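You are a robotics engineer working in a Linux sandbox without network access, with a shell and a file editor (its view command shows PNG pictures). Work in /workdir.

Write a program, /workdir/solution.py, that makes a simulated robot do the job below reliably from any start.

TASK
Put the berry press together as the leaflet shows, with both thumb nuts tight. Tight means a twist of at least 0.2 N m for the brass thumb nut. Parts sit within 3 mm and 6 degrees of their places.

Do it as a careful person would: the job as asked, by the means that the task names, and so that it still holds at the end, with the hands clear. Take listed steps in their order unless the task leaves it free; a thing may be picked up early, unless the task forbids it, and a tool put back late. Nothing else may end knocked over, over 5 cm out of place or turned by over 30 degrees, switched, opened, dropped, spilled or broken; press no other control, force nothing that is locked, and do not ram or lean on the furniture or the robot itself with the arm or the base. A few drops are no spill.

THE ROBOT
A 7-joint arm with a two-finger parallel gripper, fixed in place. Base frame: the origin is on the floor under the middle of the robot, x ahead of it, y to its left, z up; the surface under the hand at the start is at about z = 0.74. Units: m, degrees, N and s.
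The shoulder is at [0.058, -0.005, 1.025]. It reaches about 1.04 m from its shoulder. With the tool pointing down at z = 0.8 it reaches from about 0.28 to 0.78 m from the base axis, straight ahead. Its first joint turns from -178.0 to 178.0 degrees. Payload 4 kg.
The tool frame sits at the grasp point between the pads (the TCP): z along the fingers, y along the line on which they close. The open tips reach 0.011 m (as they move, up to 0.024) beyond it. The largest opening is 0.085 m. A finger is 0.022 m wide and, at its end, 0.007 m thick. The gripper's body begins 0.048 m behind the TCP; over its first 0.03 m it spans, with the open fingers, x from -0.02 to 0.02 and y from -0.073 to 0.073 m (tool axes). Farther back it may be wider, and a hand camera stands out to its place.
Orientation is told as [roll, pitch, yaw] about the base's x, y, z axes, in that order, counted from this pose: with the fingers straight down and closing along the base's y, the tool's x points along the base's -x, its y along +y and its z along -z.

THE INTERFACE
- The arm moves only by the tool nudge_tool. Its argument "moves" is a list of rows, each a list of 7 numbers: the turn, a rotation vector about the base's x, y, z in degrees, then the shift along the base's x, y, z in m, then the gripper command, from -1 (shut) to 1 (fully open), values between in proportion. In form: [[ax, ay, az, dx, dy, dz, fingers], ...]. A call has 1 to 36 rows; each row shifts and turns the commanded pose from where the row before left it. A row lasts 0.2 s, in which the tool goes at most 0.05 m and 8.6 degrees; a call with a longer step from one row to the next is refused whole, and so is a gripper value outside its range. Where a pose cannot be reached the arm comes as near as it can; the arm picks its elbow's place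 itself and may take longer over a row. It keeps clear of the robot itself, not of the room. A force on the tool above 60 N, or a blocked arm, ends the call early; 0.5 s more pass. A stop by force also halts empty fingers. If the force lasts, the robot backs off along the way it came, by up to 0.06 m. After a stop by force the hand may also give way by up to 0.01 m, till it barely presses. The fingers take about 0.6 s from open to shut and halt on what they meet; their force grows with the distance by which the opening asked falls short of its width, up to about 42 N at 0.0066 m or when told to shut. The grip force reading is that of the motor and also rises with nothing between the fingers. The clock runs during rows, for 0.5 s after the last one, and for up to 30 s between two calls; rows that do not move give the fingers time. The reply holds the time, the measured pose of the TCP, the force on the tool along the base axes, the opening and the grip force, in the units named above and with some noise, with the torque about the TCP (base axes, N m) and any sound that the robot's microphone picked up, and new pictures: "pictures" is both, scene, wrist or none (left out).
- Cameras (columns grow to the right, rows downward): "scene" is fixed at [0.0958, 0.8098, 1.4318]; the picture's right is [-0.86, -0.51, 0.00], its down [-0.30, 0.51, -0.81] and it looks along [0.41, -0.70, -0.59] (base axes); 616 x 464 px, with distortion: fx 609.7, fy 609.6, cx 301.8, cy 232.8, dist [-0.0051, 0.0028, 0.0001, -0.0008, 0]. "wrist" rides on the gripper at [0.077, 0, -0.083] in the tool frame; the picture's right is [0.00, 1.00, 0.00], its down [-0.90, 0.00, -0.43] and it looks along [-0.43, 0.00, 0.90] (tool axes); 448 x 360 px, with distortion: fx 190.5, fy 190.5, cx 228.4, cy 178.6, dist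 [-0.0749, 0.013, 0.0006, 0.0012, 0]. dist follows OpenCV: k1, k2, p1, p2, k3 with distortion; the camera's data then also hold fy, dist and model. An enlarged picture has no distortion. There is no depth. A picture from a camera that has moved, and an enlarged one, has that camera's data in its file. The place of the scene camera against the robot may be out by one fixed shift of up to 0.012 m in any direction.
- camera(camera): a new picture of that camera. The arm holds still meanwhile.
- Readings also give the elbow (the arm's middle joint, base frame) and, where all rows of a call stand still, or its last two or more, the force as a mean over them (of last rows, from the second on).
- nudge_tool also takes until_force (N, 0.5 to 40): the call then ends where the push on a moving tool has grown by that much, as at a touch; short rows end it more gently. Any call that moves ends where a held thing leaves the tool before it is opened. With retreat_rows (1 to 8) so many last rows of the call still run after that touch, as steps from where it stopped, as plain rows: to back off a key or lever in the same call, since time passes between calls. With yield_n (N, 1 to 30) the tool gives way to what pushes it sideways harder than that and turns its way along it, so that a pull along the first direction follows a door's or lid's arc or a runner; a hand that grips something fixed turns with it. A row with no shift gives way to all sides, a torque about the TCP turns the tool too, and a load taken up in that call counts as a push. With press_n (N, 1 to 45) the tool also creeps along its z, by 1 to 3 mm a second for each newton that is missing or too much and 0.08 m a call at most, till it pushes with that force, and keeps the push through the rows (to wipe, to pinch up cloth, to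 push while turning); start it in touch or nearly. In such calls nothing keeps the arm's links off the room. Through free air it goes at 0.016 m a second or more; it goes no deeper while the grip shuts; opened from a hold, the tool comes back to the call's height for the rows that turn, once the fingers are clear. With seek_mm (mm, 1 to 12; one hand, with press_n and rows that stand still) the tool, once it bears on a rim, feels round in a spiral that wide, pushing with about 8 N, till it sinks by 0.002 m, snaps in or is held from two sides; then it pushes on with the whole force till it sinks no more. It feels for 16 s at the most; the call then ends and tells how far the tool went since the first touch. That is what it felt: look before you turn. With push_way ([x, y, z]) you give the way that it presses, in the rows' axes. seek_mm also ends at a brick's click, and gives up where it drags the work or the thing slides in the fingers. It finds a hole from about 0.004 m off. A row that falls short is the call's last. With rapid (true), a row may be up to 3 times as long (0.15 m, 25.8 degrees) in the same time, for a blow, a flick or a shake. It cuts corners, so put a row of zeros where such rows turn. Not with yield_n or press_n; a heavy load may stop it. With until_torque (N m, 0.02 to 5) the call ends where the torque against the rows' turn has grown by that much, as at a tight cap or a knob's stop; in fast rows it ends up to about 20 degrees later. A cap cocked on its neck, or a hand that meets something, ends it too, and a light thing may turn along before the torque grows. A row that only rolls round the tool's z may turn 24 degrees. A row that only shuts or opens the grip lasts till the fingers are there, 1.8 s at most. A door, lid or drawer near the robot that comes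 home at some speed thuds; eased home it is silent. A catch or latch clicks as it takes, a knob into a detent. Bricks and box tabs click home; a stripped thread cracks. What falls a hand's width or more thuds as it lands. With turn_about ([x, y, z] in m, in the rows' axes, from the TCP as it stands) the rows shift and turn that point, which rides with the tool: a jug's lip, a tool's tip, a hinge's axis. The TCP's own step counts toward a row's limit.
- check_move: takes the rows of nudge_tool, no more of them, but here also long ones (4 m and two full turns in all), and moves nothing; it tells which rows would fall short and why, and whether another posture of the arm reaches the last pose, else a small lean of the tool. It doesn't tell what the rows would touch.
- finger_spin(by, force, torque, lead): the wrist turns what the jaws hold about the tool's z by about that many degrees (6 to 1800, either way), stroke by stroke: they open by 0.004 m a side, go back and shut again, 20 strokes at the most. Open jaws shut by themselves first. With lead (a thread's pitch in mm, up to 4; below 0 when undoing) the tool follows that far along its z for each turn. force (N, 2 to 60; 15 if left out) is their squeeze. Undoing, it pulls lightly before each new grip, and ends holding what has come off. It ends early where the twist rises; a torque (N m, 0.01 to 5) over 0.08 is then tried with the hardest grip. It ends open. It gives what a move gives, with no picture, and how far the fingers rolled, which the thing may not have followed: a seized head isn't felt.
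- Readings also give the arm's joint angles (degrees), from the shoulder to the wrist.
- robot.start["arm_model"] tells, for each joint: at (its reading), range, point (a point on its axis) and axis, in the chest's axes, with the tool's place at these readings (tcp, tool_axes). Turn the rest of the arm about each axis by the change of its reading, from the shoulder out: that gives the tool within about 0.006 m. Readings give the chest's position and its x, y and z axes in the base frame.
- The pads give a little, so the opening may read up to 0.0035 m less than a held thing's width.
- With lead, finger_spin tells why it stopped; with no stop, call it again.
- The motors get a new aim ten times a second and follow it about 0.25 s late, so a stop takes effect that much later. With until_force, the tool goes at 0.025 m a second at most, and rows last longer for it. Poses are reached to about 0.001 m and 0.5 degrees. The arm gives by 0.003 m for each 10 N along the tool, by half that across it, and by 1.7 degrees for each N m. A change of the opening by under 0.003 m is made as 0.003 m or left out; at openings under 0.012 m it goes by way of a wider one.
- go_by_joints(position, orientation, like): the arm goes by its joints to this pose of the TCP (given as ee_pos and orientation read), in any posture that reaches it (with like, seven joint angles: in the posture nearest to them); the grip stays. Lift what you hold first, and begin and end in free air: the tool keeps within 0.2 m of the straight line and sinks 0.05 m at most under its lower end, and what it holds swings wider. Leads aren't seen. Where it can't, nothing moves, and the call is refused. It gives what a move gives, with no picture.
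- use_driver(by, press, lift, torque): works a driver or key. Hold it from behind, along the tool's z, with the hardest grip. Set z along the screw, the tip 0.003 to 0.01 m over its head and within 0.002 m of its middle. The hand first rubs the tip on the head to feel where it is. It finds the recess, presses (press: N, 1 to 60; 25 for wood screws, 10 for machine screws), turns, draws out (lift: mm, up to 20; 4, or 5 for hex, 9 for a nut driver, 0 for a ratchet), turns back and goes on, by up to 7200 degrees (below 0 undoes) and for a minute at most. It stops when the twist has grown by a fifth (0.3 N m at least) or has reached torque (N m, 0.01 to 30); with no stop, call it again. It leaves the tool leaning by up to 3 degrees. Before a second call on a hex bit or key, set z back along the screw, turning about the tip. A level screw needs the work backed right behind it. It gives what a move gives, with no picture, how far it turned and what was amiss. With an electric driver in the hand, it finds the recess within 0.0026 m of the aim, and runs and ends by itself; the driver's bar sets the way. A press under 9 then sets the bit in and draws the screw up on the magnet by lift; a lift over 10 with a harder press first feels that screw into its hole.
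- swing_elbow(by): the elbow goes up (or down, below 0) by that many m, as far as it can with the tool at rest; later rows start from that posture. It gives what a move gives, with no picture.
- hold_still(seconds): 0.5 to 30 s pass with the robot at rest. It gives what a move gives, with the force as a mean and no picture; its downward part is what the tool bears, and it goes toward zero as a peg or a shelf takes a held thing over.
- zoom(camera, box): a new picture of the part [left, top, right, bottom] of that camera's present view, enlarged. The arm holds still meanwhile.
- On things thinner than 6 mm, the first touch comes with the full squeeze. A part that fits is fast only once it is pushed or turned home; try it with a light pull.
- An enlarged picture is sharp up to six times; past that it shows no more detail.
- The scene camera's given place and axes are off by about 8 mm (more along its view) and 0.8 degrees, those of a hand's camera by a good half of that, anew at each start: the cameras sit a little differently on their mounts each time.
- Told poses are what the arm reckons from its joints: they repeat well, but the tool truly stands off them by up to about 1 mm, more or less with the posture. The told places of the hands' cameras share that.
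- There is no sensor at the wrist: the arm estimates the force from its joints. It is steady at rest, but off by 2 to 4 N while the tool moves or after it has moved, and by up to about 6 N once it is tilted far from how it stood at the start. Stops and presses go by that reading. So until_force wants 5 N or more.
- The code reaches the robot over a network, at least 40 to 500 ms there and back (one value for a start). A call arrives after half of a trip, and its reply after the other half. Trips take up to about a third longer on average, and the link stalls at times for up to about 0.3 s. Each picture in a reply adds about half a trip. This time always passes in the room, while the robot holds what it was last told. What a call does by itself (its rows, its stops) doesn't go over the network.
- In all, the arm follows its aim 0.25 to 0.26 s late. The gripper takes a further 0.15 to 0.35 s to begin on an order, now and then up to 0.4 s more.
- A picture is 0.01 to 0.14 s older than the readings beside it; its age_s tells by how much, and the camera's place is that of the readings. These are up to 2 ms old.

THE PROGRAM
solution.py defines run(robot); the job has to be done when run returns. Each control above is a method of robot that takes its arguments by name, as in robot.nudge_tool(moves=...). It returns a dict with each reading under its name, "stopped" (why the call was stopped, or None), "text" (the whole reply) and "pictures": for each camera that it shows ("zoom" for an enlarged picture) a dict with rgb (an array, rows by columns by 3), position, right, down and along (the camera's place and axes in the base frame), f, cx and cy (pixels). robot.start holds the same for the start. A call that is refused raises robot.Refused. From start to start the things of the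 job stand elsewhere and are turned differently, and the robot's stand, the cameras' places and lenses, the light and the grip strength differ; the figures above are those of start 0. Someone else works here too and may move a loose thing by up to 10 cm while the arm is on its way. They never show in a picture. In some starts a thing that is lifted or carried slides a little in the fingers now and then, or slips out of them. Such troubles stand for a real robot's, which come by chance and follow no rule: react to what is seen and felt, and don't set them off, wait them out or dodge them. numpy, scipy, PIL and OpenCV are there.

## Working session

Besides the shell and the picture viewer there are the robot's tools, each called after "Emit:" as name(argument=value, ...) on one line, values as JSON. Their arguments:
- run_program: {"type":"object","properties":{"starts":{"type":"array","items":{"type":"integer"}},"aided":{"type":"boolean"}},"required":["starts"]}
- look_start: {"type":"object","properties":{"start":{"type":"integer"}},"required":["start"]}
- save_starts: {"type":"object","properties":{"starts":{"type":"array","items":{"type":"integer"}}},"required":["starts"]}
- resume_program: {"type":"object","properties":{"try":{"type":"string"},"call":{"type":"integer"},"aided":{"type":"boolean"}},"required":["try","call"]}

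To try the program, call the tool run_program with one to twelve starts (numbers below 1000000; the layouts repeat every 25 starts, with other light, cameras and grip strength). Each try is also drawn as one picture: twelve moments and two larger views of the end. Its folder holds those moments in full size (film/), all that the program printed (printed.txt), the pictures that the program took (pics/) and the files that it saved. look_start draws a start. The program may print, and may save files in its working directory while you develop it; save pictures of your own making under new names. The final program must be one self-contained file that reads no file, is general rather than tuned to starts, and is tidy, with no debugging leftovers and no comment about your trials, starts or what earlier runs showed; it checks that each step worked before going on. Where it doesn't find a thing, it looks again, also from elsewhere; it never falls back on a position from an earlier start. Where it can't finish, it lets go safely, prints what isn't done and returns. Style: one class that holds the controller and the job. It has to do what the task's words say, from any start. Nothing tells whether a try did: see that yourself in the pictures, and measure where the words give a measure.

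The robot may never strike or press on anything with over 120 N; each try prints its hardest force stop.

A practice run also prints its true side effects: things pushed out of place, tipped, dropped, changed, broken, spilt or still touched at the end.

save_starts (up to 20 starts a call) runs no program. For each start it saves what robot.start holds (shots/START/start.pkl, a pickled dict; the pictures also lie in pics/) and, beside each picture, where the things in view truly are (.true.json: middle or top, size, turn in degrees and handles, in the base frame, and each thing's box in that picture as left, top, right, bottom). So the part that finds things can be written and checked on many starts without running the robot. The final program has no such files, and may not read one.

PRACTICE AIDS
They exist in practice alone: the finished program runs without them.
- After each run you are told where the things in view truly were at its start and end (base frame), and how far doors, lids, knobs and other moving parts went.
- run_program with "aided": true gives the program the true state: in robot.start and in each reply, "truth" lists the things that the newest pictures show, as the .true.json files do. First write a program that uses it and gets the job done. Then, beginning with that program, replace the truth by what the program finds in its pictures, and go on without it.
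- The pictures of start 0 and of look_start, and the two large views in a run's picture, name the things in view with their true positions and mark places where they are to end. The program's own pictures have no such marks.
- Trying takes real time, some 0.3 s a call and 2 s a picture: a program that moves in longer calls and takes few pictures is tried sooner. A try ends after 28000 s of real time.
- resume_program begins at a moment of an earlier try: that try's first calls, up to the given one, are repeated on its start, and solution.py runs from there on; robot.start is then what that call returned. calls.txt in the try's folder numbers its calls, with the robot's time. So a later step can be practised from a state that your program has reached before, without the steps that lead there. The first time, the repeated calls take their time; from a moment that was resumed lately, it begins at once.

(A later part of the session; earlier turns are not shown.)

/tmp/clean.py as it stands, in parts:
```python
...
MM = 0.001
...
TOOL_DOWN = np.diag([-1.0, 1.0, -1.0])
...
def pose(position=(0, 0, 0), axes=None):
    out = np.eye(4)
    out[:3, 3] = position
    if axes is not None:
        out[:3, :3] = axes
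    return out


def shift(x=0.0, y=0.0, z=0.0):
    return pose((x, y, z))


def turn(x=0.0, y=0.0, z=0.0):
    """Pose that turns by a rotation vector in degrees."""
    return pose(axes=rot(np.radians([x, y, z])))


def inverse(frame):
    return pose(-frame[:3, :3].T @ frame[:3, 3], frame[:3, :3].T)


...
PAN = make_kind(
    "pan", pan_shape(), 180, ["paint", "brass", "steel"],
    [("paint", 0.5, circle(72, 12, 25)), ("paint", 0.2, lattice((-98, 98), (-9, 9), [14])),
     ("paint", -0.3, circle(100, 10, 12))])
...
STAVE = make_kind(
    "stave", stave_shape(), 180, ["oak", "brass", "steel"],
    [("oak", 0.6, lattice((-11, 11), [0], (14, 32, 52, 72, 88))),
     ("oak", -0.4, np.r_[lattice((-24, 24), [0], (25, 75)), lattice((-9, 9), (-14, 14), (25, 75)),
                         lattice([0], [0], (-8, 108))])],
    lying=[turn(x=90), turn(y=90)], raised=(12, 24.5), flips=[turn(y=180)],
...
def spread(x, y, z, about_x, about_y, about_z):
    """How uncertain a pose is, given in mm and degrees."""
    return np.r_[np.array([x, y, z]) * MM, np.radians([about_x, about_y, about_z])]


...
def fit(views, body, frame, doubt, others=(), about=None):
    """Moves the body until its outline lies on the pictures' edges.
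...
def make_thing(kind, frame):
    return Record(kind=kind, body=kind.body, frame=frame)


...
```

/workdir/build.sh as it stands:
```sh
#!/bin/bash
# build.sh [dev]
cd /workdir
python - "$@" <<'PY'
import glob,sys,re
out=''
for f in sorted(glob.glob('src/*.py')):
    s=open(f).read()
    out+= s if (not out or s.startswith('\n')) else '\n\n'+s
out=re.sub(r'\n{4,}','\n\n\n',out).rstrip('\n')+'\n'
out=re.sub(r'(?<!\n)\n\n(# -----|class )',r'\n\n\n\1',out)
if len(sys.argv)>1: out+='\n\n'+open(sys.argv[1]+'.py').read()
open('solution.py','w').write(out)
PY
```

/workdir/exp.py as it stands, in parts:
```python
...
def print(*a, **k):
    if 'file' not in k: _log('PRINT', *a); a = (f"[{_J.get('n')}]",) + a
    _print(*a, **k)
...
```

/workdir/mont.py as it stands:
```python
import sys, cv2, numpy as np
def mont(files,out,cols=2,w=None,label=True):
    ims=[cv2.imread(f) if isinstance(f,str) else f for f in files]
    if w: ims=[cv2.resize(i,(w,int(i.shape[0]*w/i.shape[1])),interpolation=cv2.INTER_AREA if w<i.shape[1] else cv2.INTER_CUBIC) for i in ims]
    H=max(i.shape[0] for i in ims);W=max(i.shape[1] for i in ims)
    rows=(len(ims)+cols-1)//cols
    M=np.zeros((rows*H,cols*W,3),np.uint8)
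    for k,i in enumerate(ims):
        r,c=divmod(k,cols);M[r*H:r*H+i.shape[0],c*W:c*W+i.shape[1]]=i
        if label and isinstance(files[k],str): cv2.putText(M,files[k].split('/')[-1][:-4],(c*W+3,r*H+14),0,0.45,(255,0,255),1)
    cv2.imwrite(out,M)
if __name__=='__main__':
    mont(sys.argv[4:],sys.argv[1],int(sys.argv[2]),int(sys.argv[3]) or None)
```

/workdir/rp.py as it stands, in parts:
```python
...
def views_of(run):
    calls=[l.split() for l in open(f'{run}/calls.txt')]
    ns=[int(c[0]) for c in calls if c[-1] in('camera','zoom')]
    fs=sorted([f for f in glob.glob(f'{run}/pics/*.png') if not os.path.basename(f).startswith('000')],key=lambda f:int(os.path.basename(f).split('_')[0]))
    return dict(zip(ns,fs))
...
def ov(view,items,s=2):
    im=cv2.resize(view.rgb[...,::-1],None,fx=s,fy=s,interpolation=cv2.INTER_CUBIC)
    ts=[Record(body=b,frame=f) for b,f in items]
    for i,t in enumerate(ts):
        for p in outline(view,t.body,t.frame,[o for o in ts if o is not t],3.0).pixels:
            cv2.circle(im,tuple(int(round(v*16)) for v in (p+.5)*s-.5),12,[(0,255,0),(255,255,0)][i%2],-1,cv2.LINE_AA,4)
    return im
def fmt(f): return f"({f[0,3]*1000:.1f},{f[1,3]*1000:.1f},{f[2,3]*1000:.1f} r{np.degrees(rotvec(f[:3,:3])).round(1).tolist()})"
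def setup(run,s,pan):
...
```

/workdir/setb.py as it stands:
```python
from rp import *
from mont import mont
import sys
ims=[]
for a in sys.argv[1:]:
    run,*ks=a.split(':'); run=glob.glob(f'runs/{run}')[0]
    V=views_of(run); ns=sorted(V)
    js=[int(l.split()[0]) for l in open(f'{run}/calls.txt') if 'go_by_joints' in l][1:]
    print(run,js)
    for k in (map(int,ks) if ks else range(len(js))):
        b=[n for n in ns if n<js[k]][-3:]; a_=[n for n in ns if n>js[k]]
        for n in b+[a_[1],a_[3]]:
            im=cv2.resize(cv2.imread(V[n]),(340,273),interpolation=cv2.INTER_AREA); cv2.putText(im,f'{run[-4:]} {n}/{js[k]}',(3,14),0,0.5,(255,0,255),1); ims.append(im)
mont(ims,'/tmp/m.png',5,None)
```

```bash
cd /workdir && sed -n 1,62p runs/034_start1041/log.txt | cut -c1-200
```

```text
[20 t=822 r=38] survey 6 lens [-0.   0.7  2.8] table 0.7397 pan[466, -103, 824]L0/0.55 lea[942, 30, 871]L0/0.67 sta[550, 179, 752]L0/0.61 cro[630, -118, 753]L90/0.60 nut[691, -350, 747]L0/0.69 nut[575
[24 t=851 r=48] search_seats [('(0.2,-0.1,95.9 r[0.0, 0.2, -8.7])', np.float64(0.72))]
[24 t=851 r=49] take hoop (466.5,-102.9,835.5 r[-0.1, 0.2, 52.6]) w12 tilt0 roll0 q7 -29 gap9 hold [ 0. 78. 16.]
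[29 t=864 r=55]    seen (0.0,-0.4,0.3 r[0.1, -0.2, -0.1]) score 0.73 width 11.9 F 24.8
[29 t=864 r=55] insert (0.0,0.0,96.0 r[0.0, 0.0, 0.0])
[31 t=867 r=58]    load (-0.5,0.4,-1.1 r[0.2, -0.1, -0.0]) 0.73
[31 t=867 r=58]    press (-0.3,-0.3,0.2 r[-0.0, 0.0, 0.1]) 0.68
[33 t=870 r=60]    load (-0.0,-0.3,0.8 r[-0.1, -0.1, 0.1]) 0.73
[33 t=870 r=60]    press (-0.1,0.1,0.2 r[0.0, 0.0, 0.0]) 0.65
[34 t=871 r=61]    at (0.3,-0.2,25.3 r[0.0, 0.0, 0.2]) F [-0.7, 0.7, -1.0]
[35 t=872 r=61]    at (-0.2,-0.5,21.8 r[0.1, 0.0, -0.3]) F [-1.6, 0.7, -1.9]
[36 t=874 r=62]    at (-0.1,0.6,14.6 r[-0.4, -0.2, 0.3]) F [-1.4, 2.2, -0.3]
[37 t=875 r=63]    at (-0.3,0.9,4.1 r[-0.1, -0.2, 0.2]) F [-1.7, -0.3, -1.4]
[38 t=877 r=64]    at (-0.2,-0.3,0.0 r[-0.4, -0.2, 0.2]) F [-1.6, 0.7, 4.1]
[41 t=880 r=67]    press (-0.2,-0.1,0.0 r[0.0, 0.0, 0.0]) 0.66
[41 t=880 r=67]    seated hoop (-0.3,0.2,-0.5 r[-0.0, 0.0, 0.3]) z 95.5 0.73
[41 t=880 r=67] take crossbar (601.1,-118.6,752.9 r[68.4, 70.7, 70.7]) w14 tilt15 roll-0 q7 -57 gap9 hold [-30.  18.   7.]
[46 t=891 r=72]    seen (-0.7,0.2,-0.1 r[-0.0, -0.0, 0.0]) score 0.68 width 14.0 F 24.7
[46 t=891 r=72] set_down (471.0,-381.3,753.5 r[52.4, 90.7, 90.7])
[47 t=891 r=75]    nudge_tool STOP stopped in row 5: the held thing left the tool;  F [-1.4, 0.5, -0.2] T [-0.19, -0.3, -0.13] w 0.0 z 0.8289 
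[47 t=894 r=75] PRINT Setback: the crossbar slipped out of the fingers.
[47 t=894 r=75] clear_off
[69 t=923 r=106] survey 6 lens [-0.   0.7  2.8] table 0.7397 pan[467, -103, 824]L0/0.57 lea[942, 30, 871]L0/0.66 sta[550, 179, 752]L0/0.61 cro[629, -118, 753]L90/0.60 nut[691, -349, 747]L0/0.68 nut[57
[73 t=953 r=118] search_seats [('(-0.4,0.4,95.6 r[-0.3, -0.0, 0.3])', np.float64(0.72))]
[73 t=953 r=118] take crossbar (600.1,-118.4,753.0 r[68.6, 70.3, 70.3]) w14 tilt15 roll-0 q7 -57 gap9 hold [-30.  18.   7.]
[78 t=967 r=124]    seen (-0.8,0.3,-0.3 r[-0.0, 0.0, 0.0]) score 0.65 width 14.0 F 25.0
[78 t=967 r=124] set_down (496.2,-395.8,753.5 r[0.0, 127.3, 127.3])
[80 t=975 r=131]    load (1.4,0.0,-0.7 r[-0.1, -0.2, -0.1]) 0.69
[85 t=982 r=134]    now (-0.1,-0.0,0.5 r[0.0, -0.0, 0.0]) 0.68
[85 t=982 r=135] take crossbar (496.2,-395.3,753.5 r[0.0, 127.3, 127.3]) w12 tilt45 roll0 q7 -147 gap9 hold [ 0. 21. 44.]
[90 t=994 r=140]    seen (-0.1,-0.6,0.7 r[-0.0, 0.1, 0.0]) score 0.67 width 11.1 F 24.6
[90 t=994 r=140] set_down (476.4,-389.2,739.7 r[0.0, 0.0, 150.0])
[92 t=999 r=146]    load (-0.1,-0.4,-0.7 r[1.0, -0.1, -0.1]) 0.72
[97 t=1006 r=149]    now (0.0,-0.2,-0.1 r[-0.0, -0.0, 0.2]) 0.68
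[97 t=1006 r=149] take crossbar (476.4,-389.0,739.6 r[0.0, -0.0, 150.2]) w25 tilt0 roll-0 q7 13 gap9 hold [ 0.  0. 27.]
[102 t=1019 r=155]    seen (-0.4,-0.2,-0.1 r[-0.0, -0.0, 0.1]) score 0.62 width 25.9 F 24.7
[102 t=1019 r=155] insert (0.0,0.0,146.0 r[-0.0, 0.0, 180.0])
[104 t=1026 r=162]    load (2.1,0.0,-0.0 r[-0.4, 0.0, 0.2]) 0.68
[104 t=1026 r=162]    press (-0.0,0.3,-0.4 r[-0.0, 0.0, 0.1]) 0.61
[106 t=1029 r=164]    load (-0.7,0.3,0.0 r[-0.0, 0.1, -0.1]) 0.67
[106 t=1029 r=164]    press (0.1,-0.2,0.1 r[0.0, 0.0, -0.0]) 0.59
[107 t=1030 r=165]    at (1.1,-0.2,30.2 r[0.1, -0.3, 0.1]) F [-0.8, -0.4, -3.4]
[108 t=1031 r=165]    at (-0.8,0.1,26.7 r[-0.1, 0.2, -0.2]) F [0.0, -0.6, -3.7]
[109 t=1033 r=166]    at (-0.5,0.2,19.1 r[-0.1, 0.2, -0.2]) F [-0.3, 0.6, -1.5]
[110 t=1035 r=168]    at (-0.6,0.2,4.0 r[0.0, 0.2, -0.2]) F [-0.2, 1.1, -1.7]
[111 t=1036 r=170]    at (-0.4,0.5,0.5 r[0.0, 0.1, -0.2]) F [-0.9, 1.0, 3.7]
[114 t=1040 r=172]    press (-0.2,0.0,0.1 r[0.0, 0.0, -0.1]) 0.67
[114 t=1040 r=172]    seated crossbar (0.4,-0.3,-0.1 r[0.1, 0.1, -0.2]) z 145.8 0.64
[114 t=1040 r=173] take nut (690.9,-349.2,739.7 r[0.0, 0.0, -22.9]) w27 tilt0 roll-0 q7 6 gap9 hold [ 0.  0. 27.]
[119 t=1052 r=178]    seen (-0.5,-1.0,-0.0 r[0.0, -0.0, 2.2]) score 0.76 width 27.5 F 24.7
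[119 t=1052 r=178] insert (92.0,0.0,160.0 r[0.0, 0.0, -60.0])
[121 t=1061 r=187]    load (0.1,-0.9,0.1 r[-0.2, -0.4, 0.1]) 0.74
[121 t=1061 r=187]    press (-0.4,-0.2,-0.3 r[0.0, 0.0, 0.1]) 0.55
[123 t=1064 r=189]    load (0.6,0.0,0.5 r[0.0, -0.1, 0.0]) 0.74
[123 t=1064 r=190]    press (0.1,-0.1,0.2 r[0.0, 0.0, 0.1]) 0.54
[124 t=1065 r=191]    at (0.0,-0.0,17.4 r[0.0, 0.0, -0.0]) F [0.2, 0.2, 0.7]
[125 t=1066 r=191]    at (0.2,-0.0,13.6 r[0.0, -0.1, -0.0]) F [-0.6, 0.2, 0.0]
[126 t=1068 r=193]    at (0.6,-0.1,8.7 r[0.0, -0.1, -0.1]) F [-1.6, -0.4, 5.6]
[127 t=1068 r=215]    finger_spin STOP None F [-1.3, 1.2, -1.6] T [-0.16, -0.3, 0.08] w 0.0416 z 0.9338 240.0
[131 t=1096 r=218]    press (-0.1,0.4,-0.3 r[0.0, 0.0, -0.1]) 0.55
[131 t=1096 r=218]    seated nut (-0.1,0.0,-0.5 r[0.8, -0.2, 0.4]) z 167.1 0.73
[133 t=1099 r=272]    finger_spin STOP None F [-0.7, 0.5, -1.6] T [-0.06, -0.11, 0.19] w 0.0416 z 0.9312 720.0
```

```bash
cd /workdir && ./build.sh && awk 'length>120' solution.py | wc -l && python -c "import ast;ast.parse(open('solution.py').read())" && cp solution.py final_v3.py && md5sum solution.py
grep -n "def route" -A48 solution.py | sed -n 1,34p
```

```text
0
9dc00526c2293342236b63dfd0293ca5  solution.py
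1007:    def route(self, goal, most_bend):
1008-        """A way round the base and never under anything: low for a load, high for an empty hand."""
1009-        points = self.obstacles()
1010-        start, end = self.polar(self.aim), self.polar(goal)
1011-        last_joint = self.reply["joint angles"][6]
1012-        start[3] = last_joint + wrap(start[3] - last_joint)
1013-        distance = apart(self.aim, goal)[0]
1014-        stride = 0.027 if self.load else 0.042
1015-        floor = min(start[2], end[2]) if self.load or distance < 0.05 else self.table + 0.22
1016-        if self.load:  # it may swivel in the fingers, so its far end gets more room
1017-            length = np.linalg.norm(apply(self.load.frame, self.load.body.corners), axis=1).max()
1018-            bodies = [(hand(self.width), np.eye(4), 0.015), (self.load.body, self.load.frame, 0.013 + 0.1 * length)]
1019-        else:
1020-            bodies = [(hand(opening), np.eye(4), 0.022) for opening in (self.width, self.opening)]
1021-
1022-        def at(way, height):
1023-            for part in np.arange(1, 0, -0.06):
1024-                tool = self.drawn_in(self.from_polar(*way[:2], height, way[3], *part * way[4:]))
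1025-                if self.posture(tool)[5] < most_bend:
1026-                    break
1027-            return tool
1028-
1029-        def blocked(tool):
1030-            return any(lowest(body, tool @ frame) < self.table + 0.012
1031-                       or clearance(body, tool @ frame, points, 0.04) < margin for body, frame, margin in bodies)
1032-
1033-        def least_height(way):
1034-            levels = np.arange(floor, max(floor, self.table + 0.41) + MM, 0.012)[::-1]
1035-            return next((level + 0.012 for level in levels if blocked(at(way, level))), floor)
1036-
1037-        turning = max(abs(end[0] - start[0] + end[3] - start[3]), np.hypot(*(end - start)[4:]))
1038-        ways = np.linspace(start, end, int(max(distance / stride, turning / 7.5)) + 2)
1039-        heights = np.array([least_height(way) for way in ways])
1040-        heights[[0, -1]] = np.maximum(heights[[0, -1]], [start[2], end[2]])
```

Emit:
run_program(starts=[2016,2117,2204,2307,2412,2520])

```text
start 2016: the program ran to its end; ended at 920 s after 280 calls; force stops 0; side effects: none; picture: runs/035_start2016/film.png
truly, at the start (base frame, m): press pan middle [0.475, -0.107, 0.824], turned 61.0 degrees; oak stave middle [0.459, 0.308, 0.79], turned -144.0 degrees; oak stave middle [0.64, 0.247, 0.79], turned 144.0 degrees; oak stave middle [0.486, 0.174, 0.79], turned 80.0 degrees; oak stave middle [0.491, 0.058, 0.79], turned 16.0 degrees; oak stave middle [0.598, 0.31, 0.79], turned -96.0 degrees; oak stave middle [0.419, 0.229, 0.747], turned 95.0 degrees; oak stave middle [0.464, 0.1, 0.79], turned -4.0 degrees; oak stave middle [0.438, 0.174, 0.79], turned 126.0 degrees; steel hoop middle [0.45, -0.353, 0.748], turned 75.0 degrees; wooden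 plunger middle [0.691, 0.013, 0.791], turned -164.0 degrees; crossbar middle [0.775, -0.455, 0.769], turned -168.0 degrees; brass thumb nut middle [0.714, -0.221, 0.747], turned 158.0 degrees; brass thumb nut middle [0.691, -0.349, 0.747], turned -146.0 degrees; stave stand middle [0.55, 0.179, 0.752], turned -90.0 degrees
truly, at the end (base frame, m): press pan middle [0.475, -0.107, 0.824], turned 61.0 degrees; oak stave middle [0.481, -0.154, 0.804], turned -164.0 degrees; oak stave middle [0.452, -0.052, 0.804], turned -164.0 degrees; oak stave middle [0.492, -0.056, 0.804], turned 151.0 degrees; oak stave middle [0.517, -0.088, 0.804], turned -74.0 degrees; oak stave middle [0.416, -0.118, 0.804], turned 107.0 degrees; oak stave middle [0.42, -0.078, 0.804], turned -119.0 degrees; oak stave middle [0.513, -0.128, 0.804], turned 61.0 degrees; oak stave middle [0.441, -0.149, 0.804], turned 151.0 degrees; steel hoop middle [0.467, -0.102, 0.844], turned 62.0 degrees; wooden plunger middle [0.466, -0.102, 0.829], turned -176.0 degrees; crossbar middle [0.467, -0.103, 0.915], turned -119.0 degrees; brass thumb nut middle [0.511, -0.022, 0.907], turned 173.0 degrees; brass thumb nut middle [0.422, -0.183, 0.907], turned -151.0 degrees
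The press is together and both nuts are tight.

start 2117: the program ran to its end; ended at 913 s after 305 calls; force stops 0; side effects: none; picture: runs/035_start2117/film.png
truly, at the start (base frame, m): press pan middle [0.693, -0.126, 0.824], turned -180.0 degrees; oak stave middle [0.474, -0.121, 0.79], turned 79.0 degrees; oak stave middle [0.459, 0.133, 0.79], turned -16.0 degrees; oak stave middle [0.585, 0.048, 0.802], turned -63.0 degrees; oak stave middle [0.434, 0.085, 0.79], turned 87.0 degrees; oak stave middle [0.713, 0.005, 0.79], turned 107.0 degrees; oak stave middle [0.666, 0.238, 0.79], turned 52.0 degrees; oak stave middle [0.492, 0.181, 0.79], turned 85.0 degrees; oak stave middle [0.465, -0.02, 0.79], turned -141.0 degrees; steel hoop middle [0.447, -0.328, 0.748], turned -135.0 degrees; wooden plunger middle [0.726, 0.141, 0.791], turned -25.0 degrees; crossbar middle [0.683, -0.393, 0.769], turned 79.0 degrees; brass thumb nut middle [0.707, -0.25, 0.747], turned -81.0 degrees; brass thumb nut middle [0.756, -0.278, 0.747], turned -91.0 degrees; stave stand middle [0.578, 0.09, 0.752], turned -83.0 degrees
truly, at the end (base frame, m): press pan middle [0.643, -0.125, 0.824], turned 180.0 degrees; oak stave middle [0.606, -0.097, 0.804], turned -135.0 degrees; oak stave middle [0.643, -0.082, 0.804], turned 0.0 degrees; oak stave middle [0.59, -0.135, 0.804], turned -90.0 degrees; oak stave middle [0.643, -0.188, 0.804], turned 0.0 degrees; oak stave middle [0.696, -0.135, 0.804], turned 90.0 degrees; oak stave middle [0.68, -0.097, 0.804], turned -45.0 degrees; oak stave middle [0.605, -0.172, 0.804], turned -45.0 degrees; oak stave middle [0.68, -0.173, 0.804], turned -135.0 degrees; steel hoop middle [0.644, -0.135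, 0.844], turned 180.0 degrees; wooden plunger middle [0.643, -0.135, 0.829], turned -43.0 degrees; crossbar middle [0.643, -0.135, 0.915], turned 180.0 degrees; brass thumb nut middle [0.735, -0.135, 0.907], turned -103.0 degrees; brass thumb nut middle [0.551, -0.135, 0.907], turned -114.0 degrees; stave stand middle [0.578, 0.09, 0.752], turned -83.0 degrees; press leaflet middle [0.943, -0.16, 0.873], turned -87.0 degrees
Setback: the nut is no longer where it was.
The press is together and both nuts are tight.

start 2204: the program ran to its end; ended at 1003 s after 293 calls; force stops 0; side effects: none; picture: runs/035_start2204/film.png
truly, at the start (base frame, m): press pan middle [0.595, -0.01, 0.824], turned -96.0 degrees; oak stave middle [0.44, 0.265, 0.79], turned 82.0 degrees; oak stave middle [0.439, 0.019, 0.79], turned 92.0 degrees; oak stave middle [0.44, 0.069, 0.79], turned 119.0 degrees; oak stave middle [0.482, 0.23, 0.79], turned -71.0 degrees; oak stave middle [0.511, 0.387, 0.79], turned -121.0 degrees; oak stave middle [0.619, 0.378, 0.79], turned -63.0 degrees; oak stave middle [0.477, 0.32, 0.79], turned 166.0 degrees; oak stave middle [0.756, -0.065, 0.79], turned 152.0 degrees; steel hoop middle [0.503, -0.283, 0.748], turned -18.0 degrees; wooden plunger middle [0.674, 0.225, 0.791], turned -92.0 degrees; crossbar middle [0.523, -0.511, 0.769], turned 30.0 degrees; brass thumb nut middle [0.439, -0.138, 0.747], turned -120.0 degrees; brass thumb nut middle [0.739, -0.125, 0.747], turned -137.0 degrees; stave stand middle [0.55, 0.229, 0.752], turned -90.0 degrees
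truly, at the end (base frame, m): press pan middle [0.595, -0.01, 0.824], turned -96.0 degrees; oak stave middle [0.657, -0.016, 0.804], turned 84.0 degrees; oak stave middle [0.563, -0.044, 0.804], turned -51.0 degrees; oak stave middle [0.571, 0.03, 0.804], turned -141.0 degrees; oak stave middle [0.61, 0.042, 0.804], turned -6.0 degrees; oak stave middle [0.638, -0.052, 0.804], turned -141.0 degrees; oak stave middle [0.552, -0.006, 0.804], turned -96.0 degrees; oak stave middle [0.646, 0.023, 0.804], turned 129.0 degrees; oak stave middle [0.599, -0.064, 0.804], turned -6.0 degrees; steel hoop middle [0.605, -0.011, 0.844], turned -96.0 degrees; wooden plunger middle [0.604, -0.01, 0.829], turned -130.0 degrees; crossbar middle [0.605, -0.011, 0.915], turned 84.0 degrees; brass thumb nut middle [0.595, -0.102, 0.907], turned -127.0 degrees; brass thumb nut middle [0.614, 0.081, 0.907], turned -121.0 degrees; press leaflet middle [0.92, 0.043, 0.873], turned -98.0 degrees
Setback: the hoop is no longer where it was.
The press is together and both nuts are tight.

start 2307: the program ran to its end; ended at 1162 s after 335 calls; force stops 0; side effects: none; picture: runs/035_start2307/film.png
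truly, at the start (base frame, m): press pan middle [0.61, 0.024, 0.824], turned -90.0 degrees; oak stave middle [0.63, 0.351, 0.79], turned 126.0 degrees; oak stave middle [0.471, 0.209, 0.79], turned -4.0 degrees; oak stave middle [0.49, -0.015, 0.79], turned -43.0 degrees; oak stave middle [0.443, -0.067, 0.79], turned -178.0 degrees; oak stave middle [0.608, 0.43, 0.79], turned -160.0 degrees; oak stave middle [0.444, 0.387, 0.79], turned -6.0 degrees; oak stave middle [0.553, 0.402, 0.79], turned -177.0 degrees; oak stave middle [0.758, 0.079, 0.79], turned -151.0 degrees; steel hoop middle [0.56, -0.183, 0.748], turned -93.0 degrees; wooden plunger middle [0.695, 0.216, 0.791], turned -119.0 degrees; crossbar middle [0.612, -0.345, 0.769], turned 161.0 degrees; brass thumb nut middle [0.44, -0.228, 0.747], turned 66.0 degrees; brass thumb nut middle [0.574, -0.432, 0.747], turned 65.0 degrees; stave stand middle [0.55, 0.279, 0.752], turned -90.0 degrees
truly, at the end (base frame, m): press pan middle [0.61, 0.024, 0.824], turned -90.0 degrees; oak stave middle [0.567, 0.024, 0.804], turned -90.0 degrees; oak stave middle [0.657, 0.061, 0.804], turned -45.0 degrees; oak stave middle [0.62, 0.077, 0.804], turned 0.0 degrees; oak stave middle [0.673, 0.024, 0.804], turned -90.0 degrees; oak stave middle [0.582, 0.061, 0.804], turned -135.0 degrees; oak stave middle [0.582, -0.013, 0.804], turned -45.0 degrees; oak stave middle [0.658, -0.013, 0.804], turned -135.0 degrees; oak stave middle [0.62, -0.029, 0.804], turned -179.0 degrees; steel hoop middle [0.62, 0.024, 0.844], turned -90.0 degrees; wooden plunger middle [0.62, 0.024, 0.829], turned -122.0 degrees; crossbar middle [0.621, 0.025, 0.915], turned -90.0 degrees; brass thumb nut middle [0.62, 0.116, 0.907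], turned 100.0 degrees; brass thumb nut middle [0.62, -0.068, 0.907], turned 105.0 degrees; press leaflet middle [0.917, -0.103, 0.873], turned -90.0 degrees
Setback: the stave cannot be made out in the fingers.
Setback: the stave cannot be made out in the fingers.
The press is together and both nuts are tight.

start 2412: the program ran to its end; ended at 1111 s after 324 calls; force stops 0; side effects: none; picture: runs/035_start2412/film.png
truly, at the start (base frame, m): press pan middle [0.61, 0.024, 0.824], turned -90.0 degrees; oak stave middle [0.475, 0.44, 0.79], turned 102.0 degrees; oak stave middle [0.635, 0.417, 0.79], turned -56.0 degrees; oak stave middle [0.614, 0.199, 0.79], turned -85.0 degrees; oak stave middle [0.459, 0.177, 0.79], turned 147.0 degrees; oak stave middle [0.641, 0.352, 0.79], turned 145.0 degrees; oak stave middle [0.445, 0.123, 0.79], turned 118.0 degrees; oak stave middle [0.558, 0.429, 0.79], turned -55.0 degrees; oak stave middle [0.738, -0.084, 0.79], turned 127.0 degrees; steel hoop middle [0.443, -0.2, 0.748], turned 53.0 degrees; wooden plunger middle [0.724, 0.251, 0.791], turned -59.0 degrees; crossbar middle [0.689, -0.344, 0.769], turned 95.0 degrees; brass thumb nut middle [0.416, -0.38, 0.747], turned -43.0 degrees; brass thumb nut middle [0.599, -0.346, 0.747], turned -5.0 degrees
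truly, at the end (base frame, m): press pan middle [0.61, 0.024, 0.824], turned -90.0 degrees; oak stave middle [0.567, 0.025, 0.804], turned -90.0 degrees; oak stave middle [0.583, 0.062, 0.804], turned -135.0 degrees; oak stave middle [0.62, 0.077, 0.804], turned 0.0 degrees; oak stave middle [0.658, 0.062, 0.804], turned 135.0 degrees; oak stave middle [0.658, -0.013, 0.804], turned -135.0 degrees; oak stave middle [0.62, -0.029, 0.804], turned 0.0 degrees; oak stave middle [0.583, -0.013, 0.804], turned 135.0 degrees; oak stave middle [0.673, 0.024, 0.804], turned -90.0 degrees; steel hoop middle [0.62, 0.024, 0.844], turned 90.0 degrees; wooden plunger middle [0.62, 0.023, 0.829], turned -81.0 degrees; crossbar middle [0.62, 0.025, 0.915], turned -90.0 degrees; brass thumb nut middle [0.62, -0.068, 0.907], turned 14.0 degrees; brass thumb nut middle [0.62, 0.116, 0.907], turned 20.0 degrees; press leaflet middle [0.885, -0.037, 0.873], turned -90.0 degrees
Setback: the stave slipped out of the fingers.
The press is together and both nuts are tight.

start 2520: the program ran to its end; ended at 1072 s after 307 calls; force stops 0; side effects: none; picture: runs/035_start2520/film.png
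truly, at the start (base frame, m): press pan middle [0.682, 0.187, 0.824], turned -84.0 degrees; oak stave middle [0.454, 0.192, 0.79], turned -69.0 degrees; oak stave middle [0.466, 0.572, 0.79], turned -31.0 degrees; oak stave middle [0.42, 0.137, 0.79], turned -168.0 degrees; oak stave middle [0.594, 0.579, 0.79], turned 21.0 degrees; oak stave middle [0.39, 0.467, 0.747], turned -58.0 degrees; oak stave middle [0.564, 0.596, 0.747], turned 153.0 degrees; oak stave middle [0.539, 0.169, 0.79], turned -76.0 degrees; oak stave middle [0.487, 0.268, 0.79], turned -77.0 degrees; steel hoop middle [0.512, -0.064, 0.748], turned -76.0 degrees; wooden plunger middle [0.711, 0.414, 0.791], turned 160.0 degrees; crossbar middle [0.655, -0.087, 0.769], turned 84.0 degrees; brass thumb nut middle [0.76, -0.162, 0.747], turned -109.0 degrees; brass thumb nut middle [0.408, -0.181, 0.747], turned -106.0 degrees; stave stand middle [0.511, 0.42, 0.752], turned -89.0 degrees
truly, at the end (base frame, m): press pan middle [0.682, 0.187, 0.824], turned -84.0 degrees; oak stave middle [0.725, 0.229, 0.804], turned 141.0 degrees; oak stave middle [0.733, 0.154, 0.804], turned 50.0 degrees; oak stave middle [0.744, 0.193, 0.804], turned -84.0 degrees; oak stave middle [0.65, 0.221, 0.804], turned 51.0 degrees; oak stave middle [0.658, 0.147, 0.804], turned -39.0 degrees; oak stave middle [0.639, 0.182, 0.804], turned 96.0 degrees; oak stave middle [0.686, 0.241, 0.804], turned 6.0 degrees; oak stave middle [0.697, 0.135, 0.804], turned 6.0 degrees; steel hoop middle [0.692, 0.188, 0.844], turned -84.0 degrees; wooden plunger middle [0.692, 0.187, 0.829], turned 142.0 degrees; crossbar middle [0.691, 0.188, 0.915], turned -84.0 degrees; brass thumb nut middle [0.682, 0.279, 0.907],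 turned -100.0 degrees; brass thumb nut middle [0.701, 0.096, 0.907], turned -75.0 degrees; press leaflet middle [0.916, 0.185, 0.873], turned -92.0 degrees
The press is together and both nuts are tight.
```

```bash
cd /workdir && md5sum solution.py && python setb.py 035_start2117 035_start2204 035_start2307
```

```text
9dc00526c2293342236b63dfd0293ca5  solution.py
runs/035_start2117 [261]
runs/035_start2204 [174]
runs/035_start2307 [79, 112]
```

View /tmp/m.png

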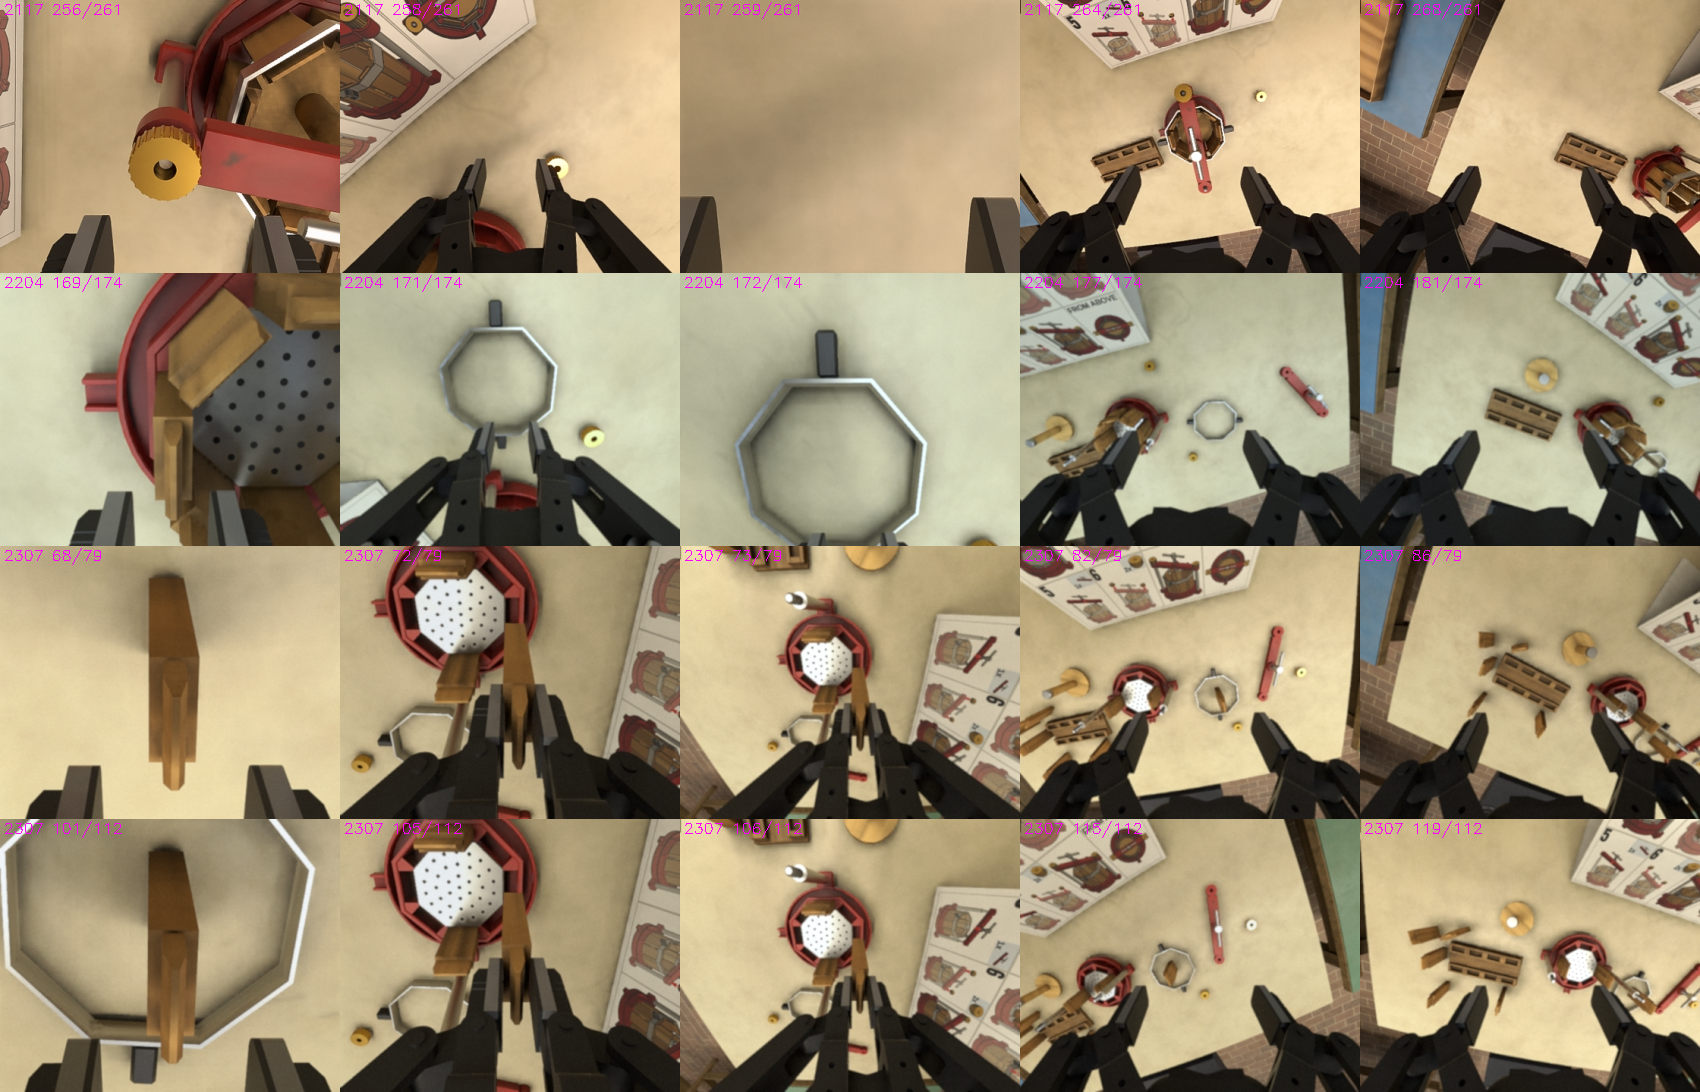

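Emit:
save_starts(starts=[2307])

```text
shots/2307: start.pkl, pics/000_scene.true.json, pics/000_wrist.true.json
```

```bash
cd /workdir && cat src/[a-h]*.py > /tmp/clean.py && cat > an2307.py <<'E'
from rp import *
from mont import mont
get,c=setup('runs/035_start2307',2307,shift(0.62,0.024,0.74)@turn(z=-90))
pan=make_thing(PAN,c.frame); print(fmt(c.frame),c.count)
V=views_of('runs/035_start2307'); print(sorted(V)[14:60])
ims=[]
for n in (72,105):
    v=get(n,14,c.lens_error); best=None
    for z in (80,86,91):
      for side in (0,):
        fr=inverse(shift(z=z*MM)@turn(z=side)@pose(axes=TOOL_DOWN))
        for d in (spread(2,.4,1.5,.6,2.5,.6),spread(6,.4,4.5,.6,7.5,.6),spread(3,1,3,2,4,2)):
            f=fit([v],STAVE.body,v.tool@fr,d,[pan],v.tool@shift(z=0.012))
            rel=inverse(v.tool)@f.frame@inverse(fr)
            print(n,z,round(f.score,2),fmt(rel),len(f.lines[0].local))
            if best is None or f.score>best.score: best=f
    ims.append(ov(v,[(STAVE.body,best.frame)],3)[150:900,450:950]); ims.append(ov(v,[],3)[150:900,450:950])
mont(ims,'/tmp/m.png',4,None)
E
python an2307.py
```

```text
(619.0,25.1,739.1 r[-0.0, 0.0, -89.9]) 15
[31, 33, 34, 38, 40, 48, 50, 51, 55, 57, 65, 67, 68, 72, 73, 80, 82, 84, 86, 88, 90, 92, 94, 96, 98, 100, 101, 105, 106, 113, 115, 117, 119, 121, 123, 125, 127, 129, 131, 133, 134, 138, 140, 148, 150, 151]
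72 80 0.34 (1.1,0.4,0.4 r[-0.5, 0.5, -0.5]) 206
72 80 0.62 (2.0,0.5,12.3 r[-0.4, -0.9, 0.0]) 183
72 80 0.38 (1.3,0.3,5.0 r[-0.9, 1.6, -0.9]) 170
72 86 0.45 (0.8,0.3,1.3 r[-0.7, 1.1, -0.4]) 190
72 86 0.62 (2.0,0.4,6.5 r[-0.4, -0.8, 0.0]) 180
72 86 0.62 (2.0,0.5,6.4 r[-0.4, -0.9, -0.0]) 180
72 91 0.62 (2.0,0.4,1.5 r[-0.4, -0.8, 0.0]) 181
72 91 0.62 (2.0,0.4,1.6 r[-0.4, -0.8, 0.1]) 180
72 91 0.62 (1.9,0.4,1.6 r[-0.4, -0.8, 0.0]) 179
105 80 0.26 (2.2,0.2,0.7 r[-0.9, -0.5, -0.7]) 177
105 80 0.25 (-6.2,0.2,-1.0 r[-0.5, 12.4, 0.2]) 204
105 80 0.27 (-0.4,0.5,-3.0 r[-0.7, 2.7, -1.3]) 184
105 86 0.3 (1.0,0.4,0.1 r[-0.6, 1.0, -0.6]) 193
105 86 0.4 (1.1,0.3,7.3 r[-0.7, 1.8, -0.6]) 182
105 86 0.3 (1.5,0.4,-0.9 r[-0.8, 0.3, -1.4]) 168
105 91 0.42 (1.4,0.2,1.6 r[-0.7, 1.6, -0.7]) 184
105 91 0.41 (0.2,0.3,3.6 r[-0.7, 2.1, -0.5]) 181
105 91 0.39 (0.5,0.3,3.0 r[-0.7, 1.9, -0.7]) 157
```

View /tmp/m.png

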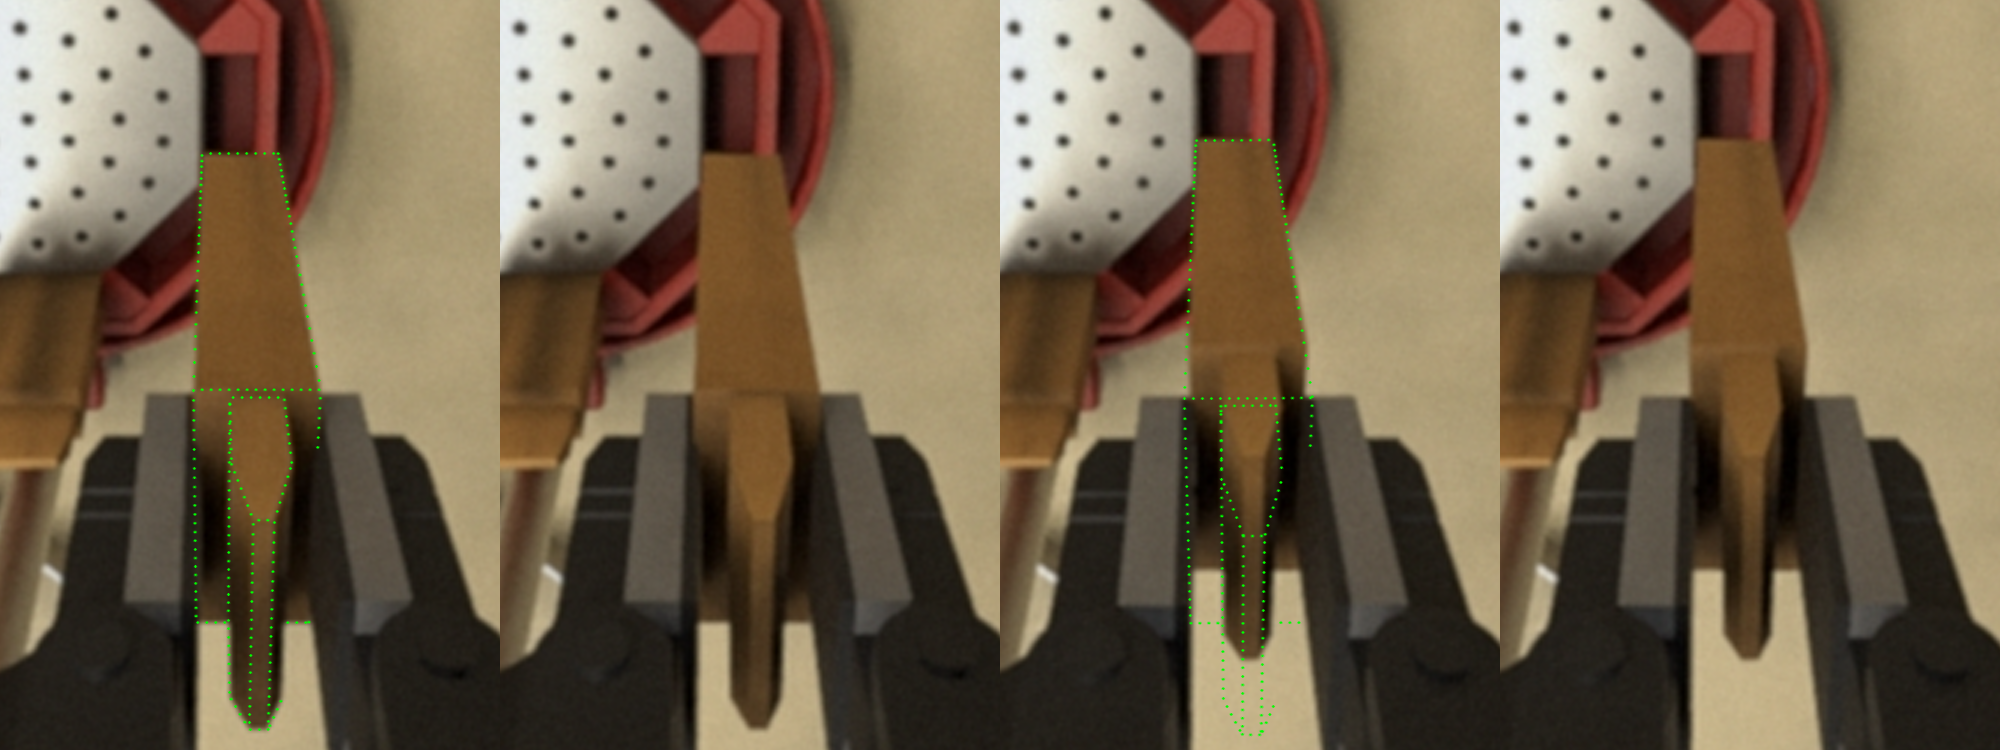

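```bash
cd /workdir && md5sum solution.py final_v3.py && wc solution.py && awk 'length>120' solution.py | wc -l && ls
```

```text
9dc00526c2293342236b63dfd0293ca5  solution.py
9dc00526c2293342236b63dfd0293ca5  final_v3.py
 1637 10134 85022 solution.py
0
an1041.py
an1041b.py
an1142.py
an1142b.py
an2307.py
an327.py
anroute.py
build.sh
cal0.py
cal1.py
covbar.py
d4.npy
dbg.py
dev.py
e1.py
e2.py
e3.py
e4.py
e5.py
e6.py
e7.py
e8.py
e9.py
ed.py
exp.py
final_v1.py
final_v2.py
final_v3.py
m2.py
meas.py
mont.py
obs.pkl
pics
rp.py
runs
setb.py
shots
showlog.py
sim.py
sim2.py
sim3.py
sim4.py
solution.py
src
src_v022
src_v028
start0
t1.py
t10.py
t11.py
t2.py
t3.py
t4.py
t5.py
t6.py
t7.py
t8.py
t9.py
tru.py
v
xlib.py
```

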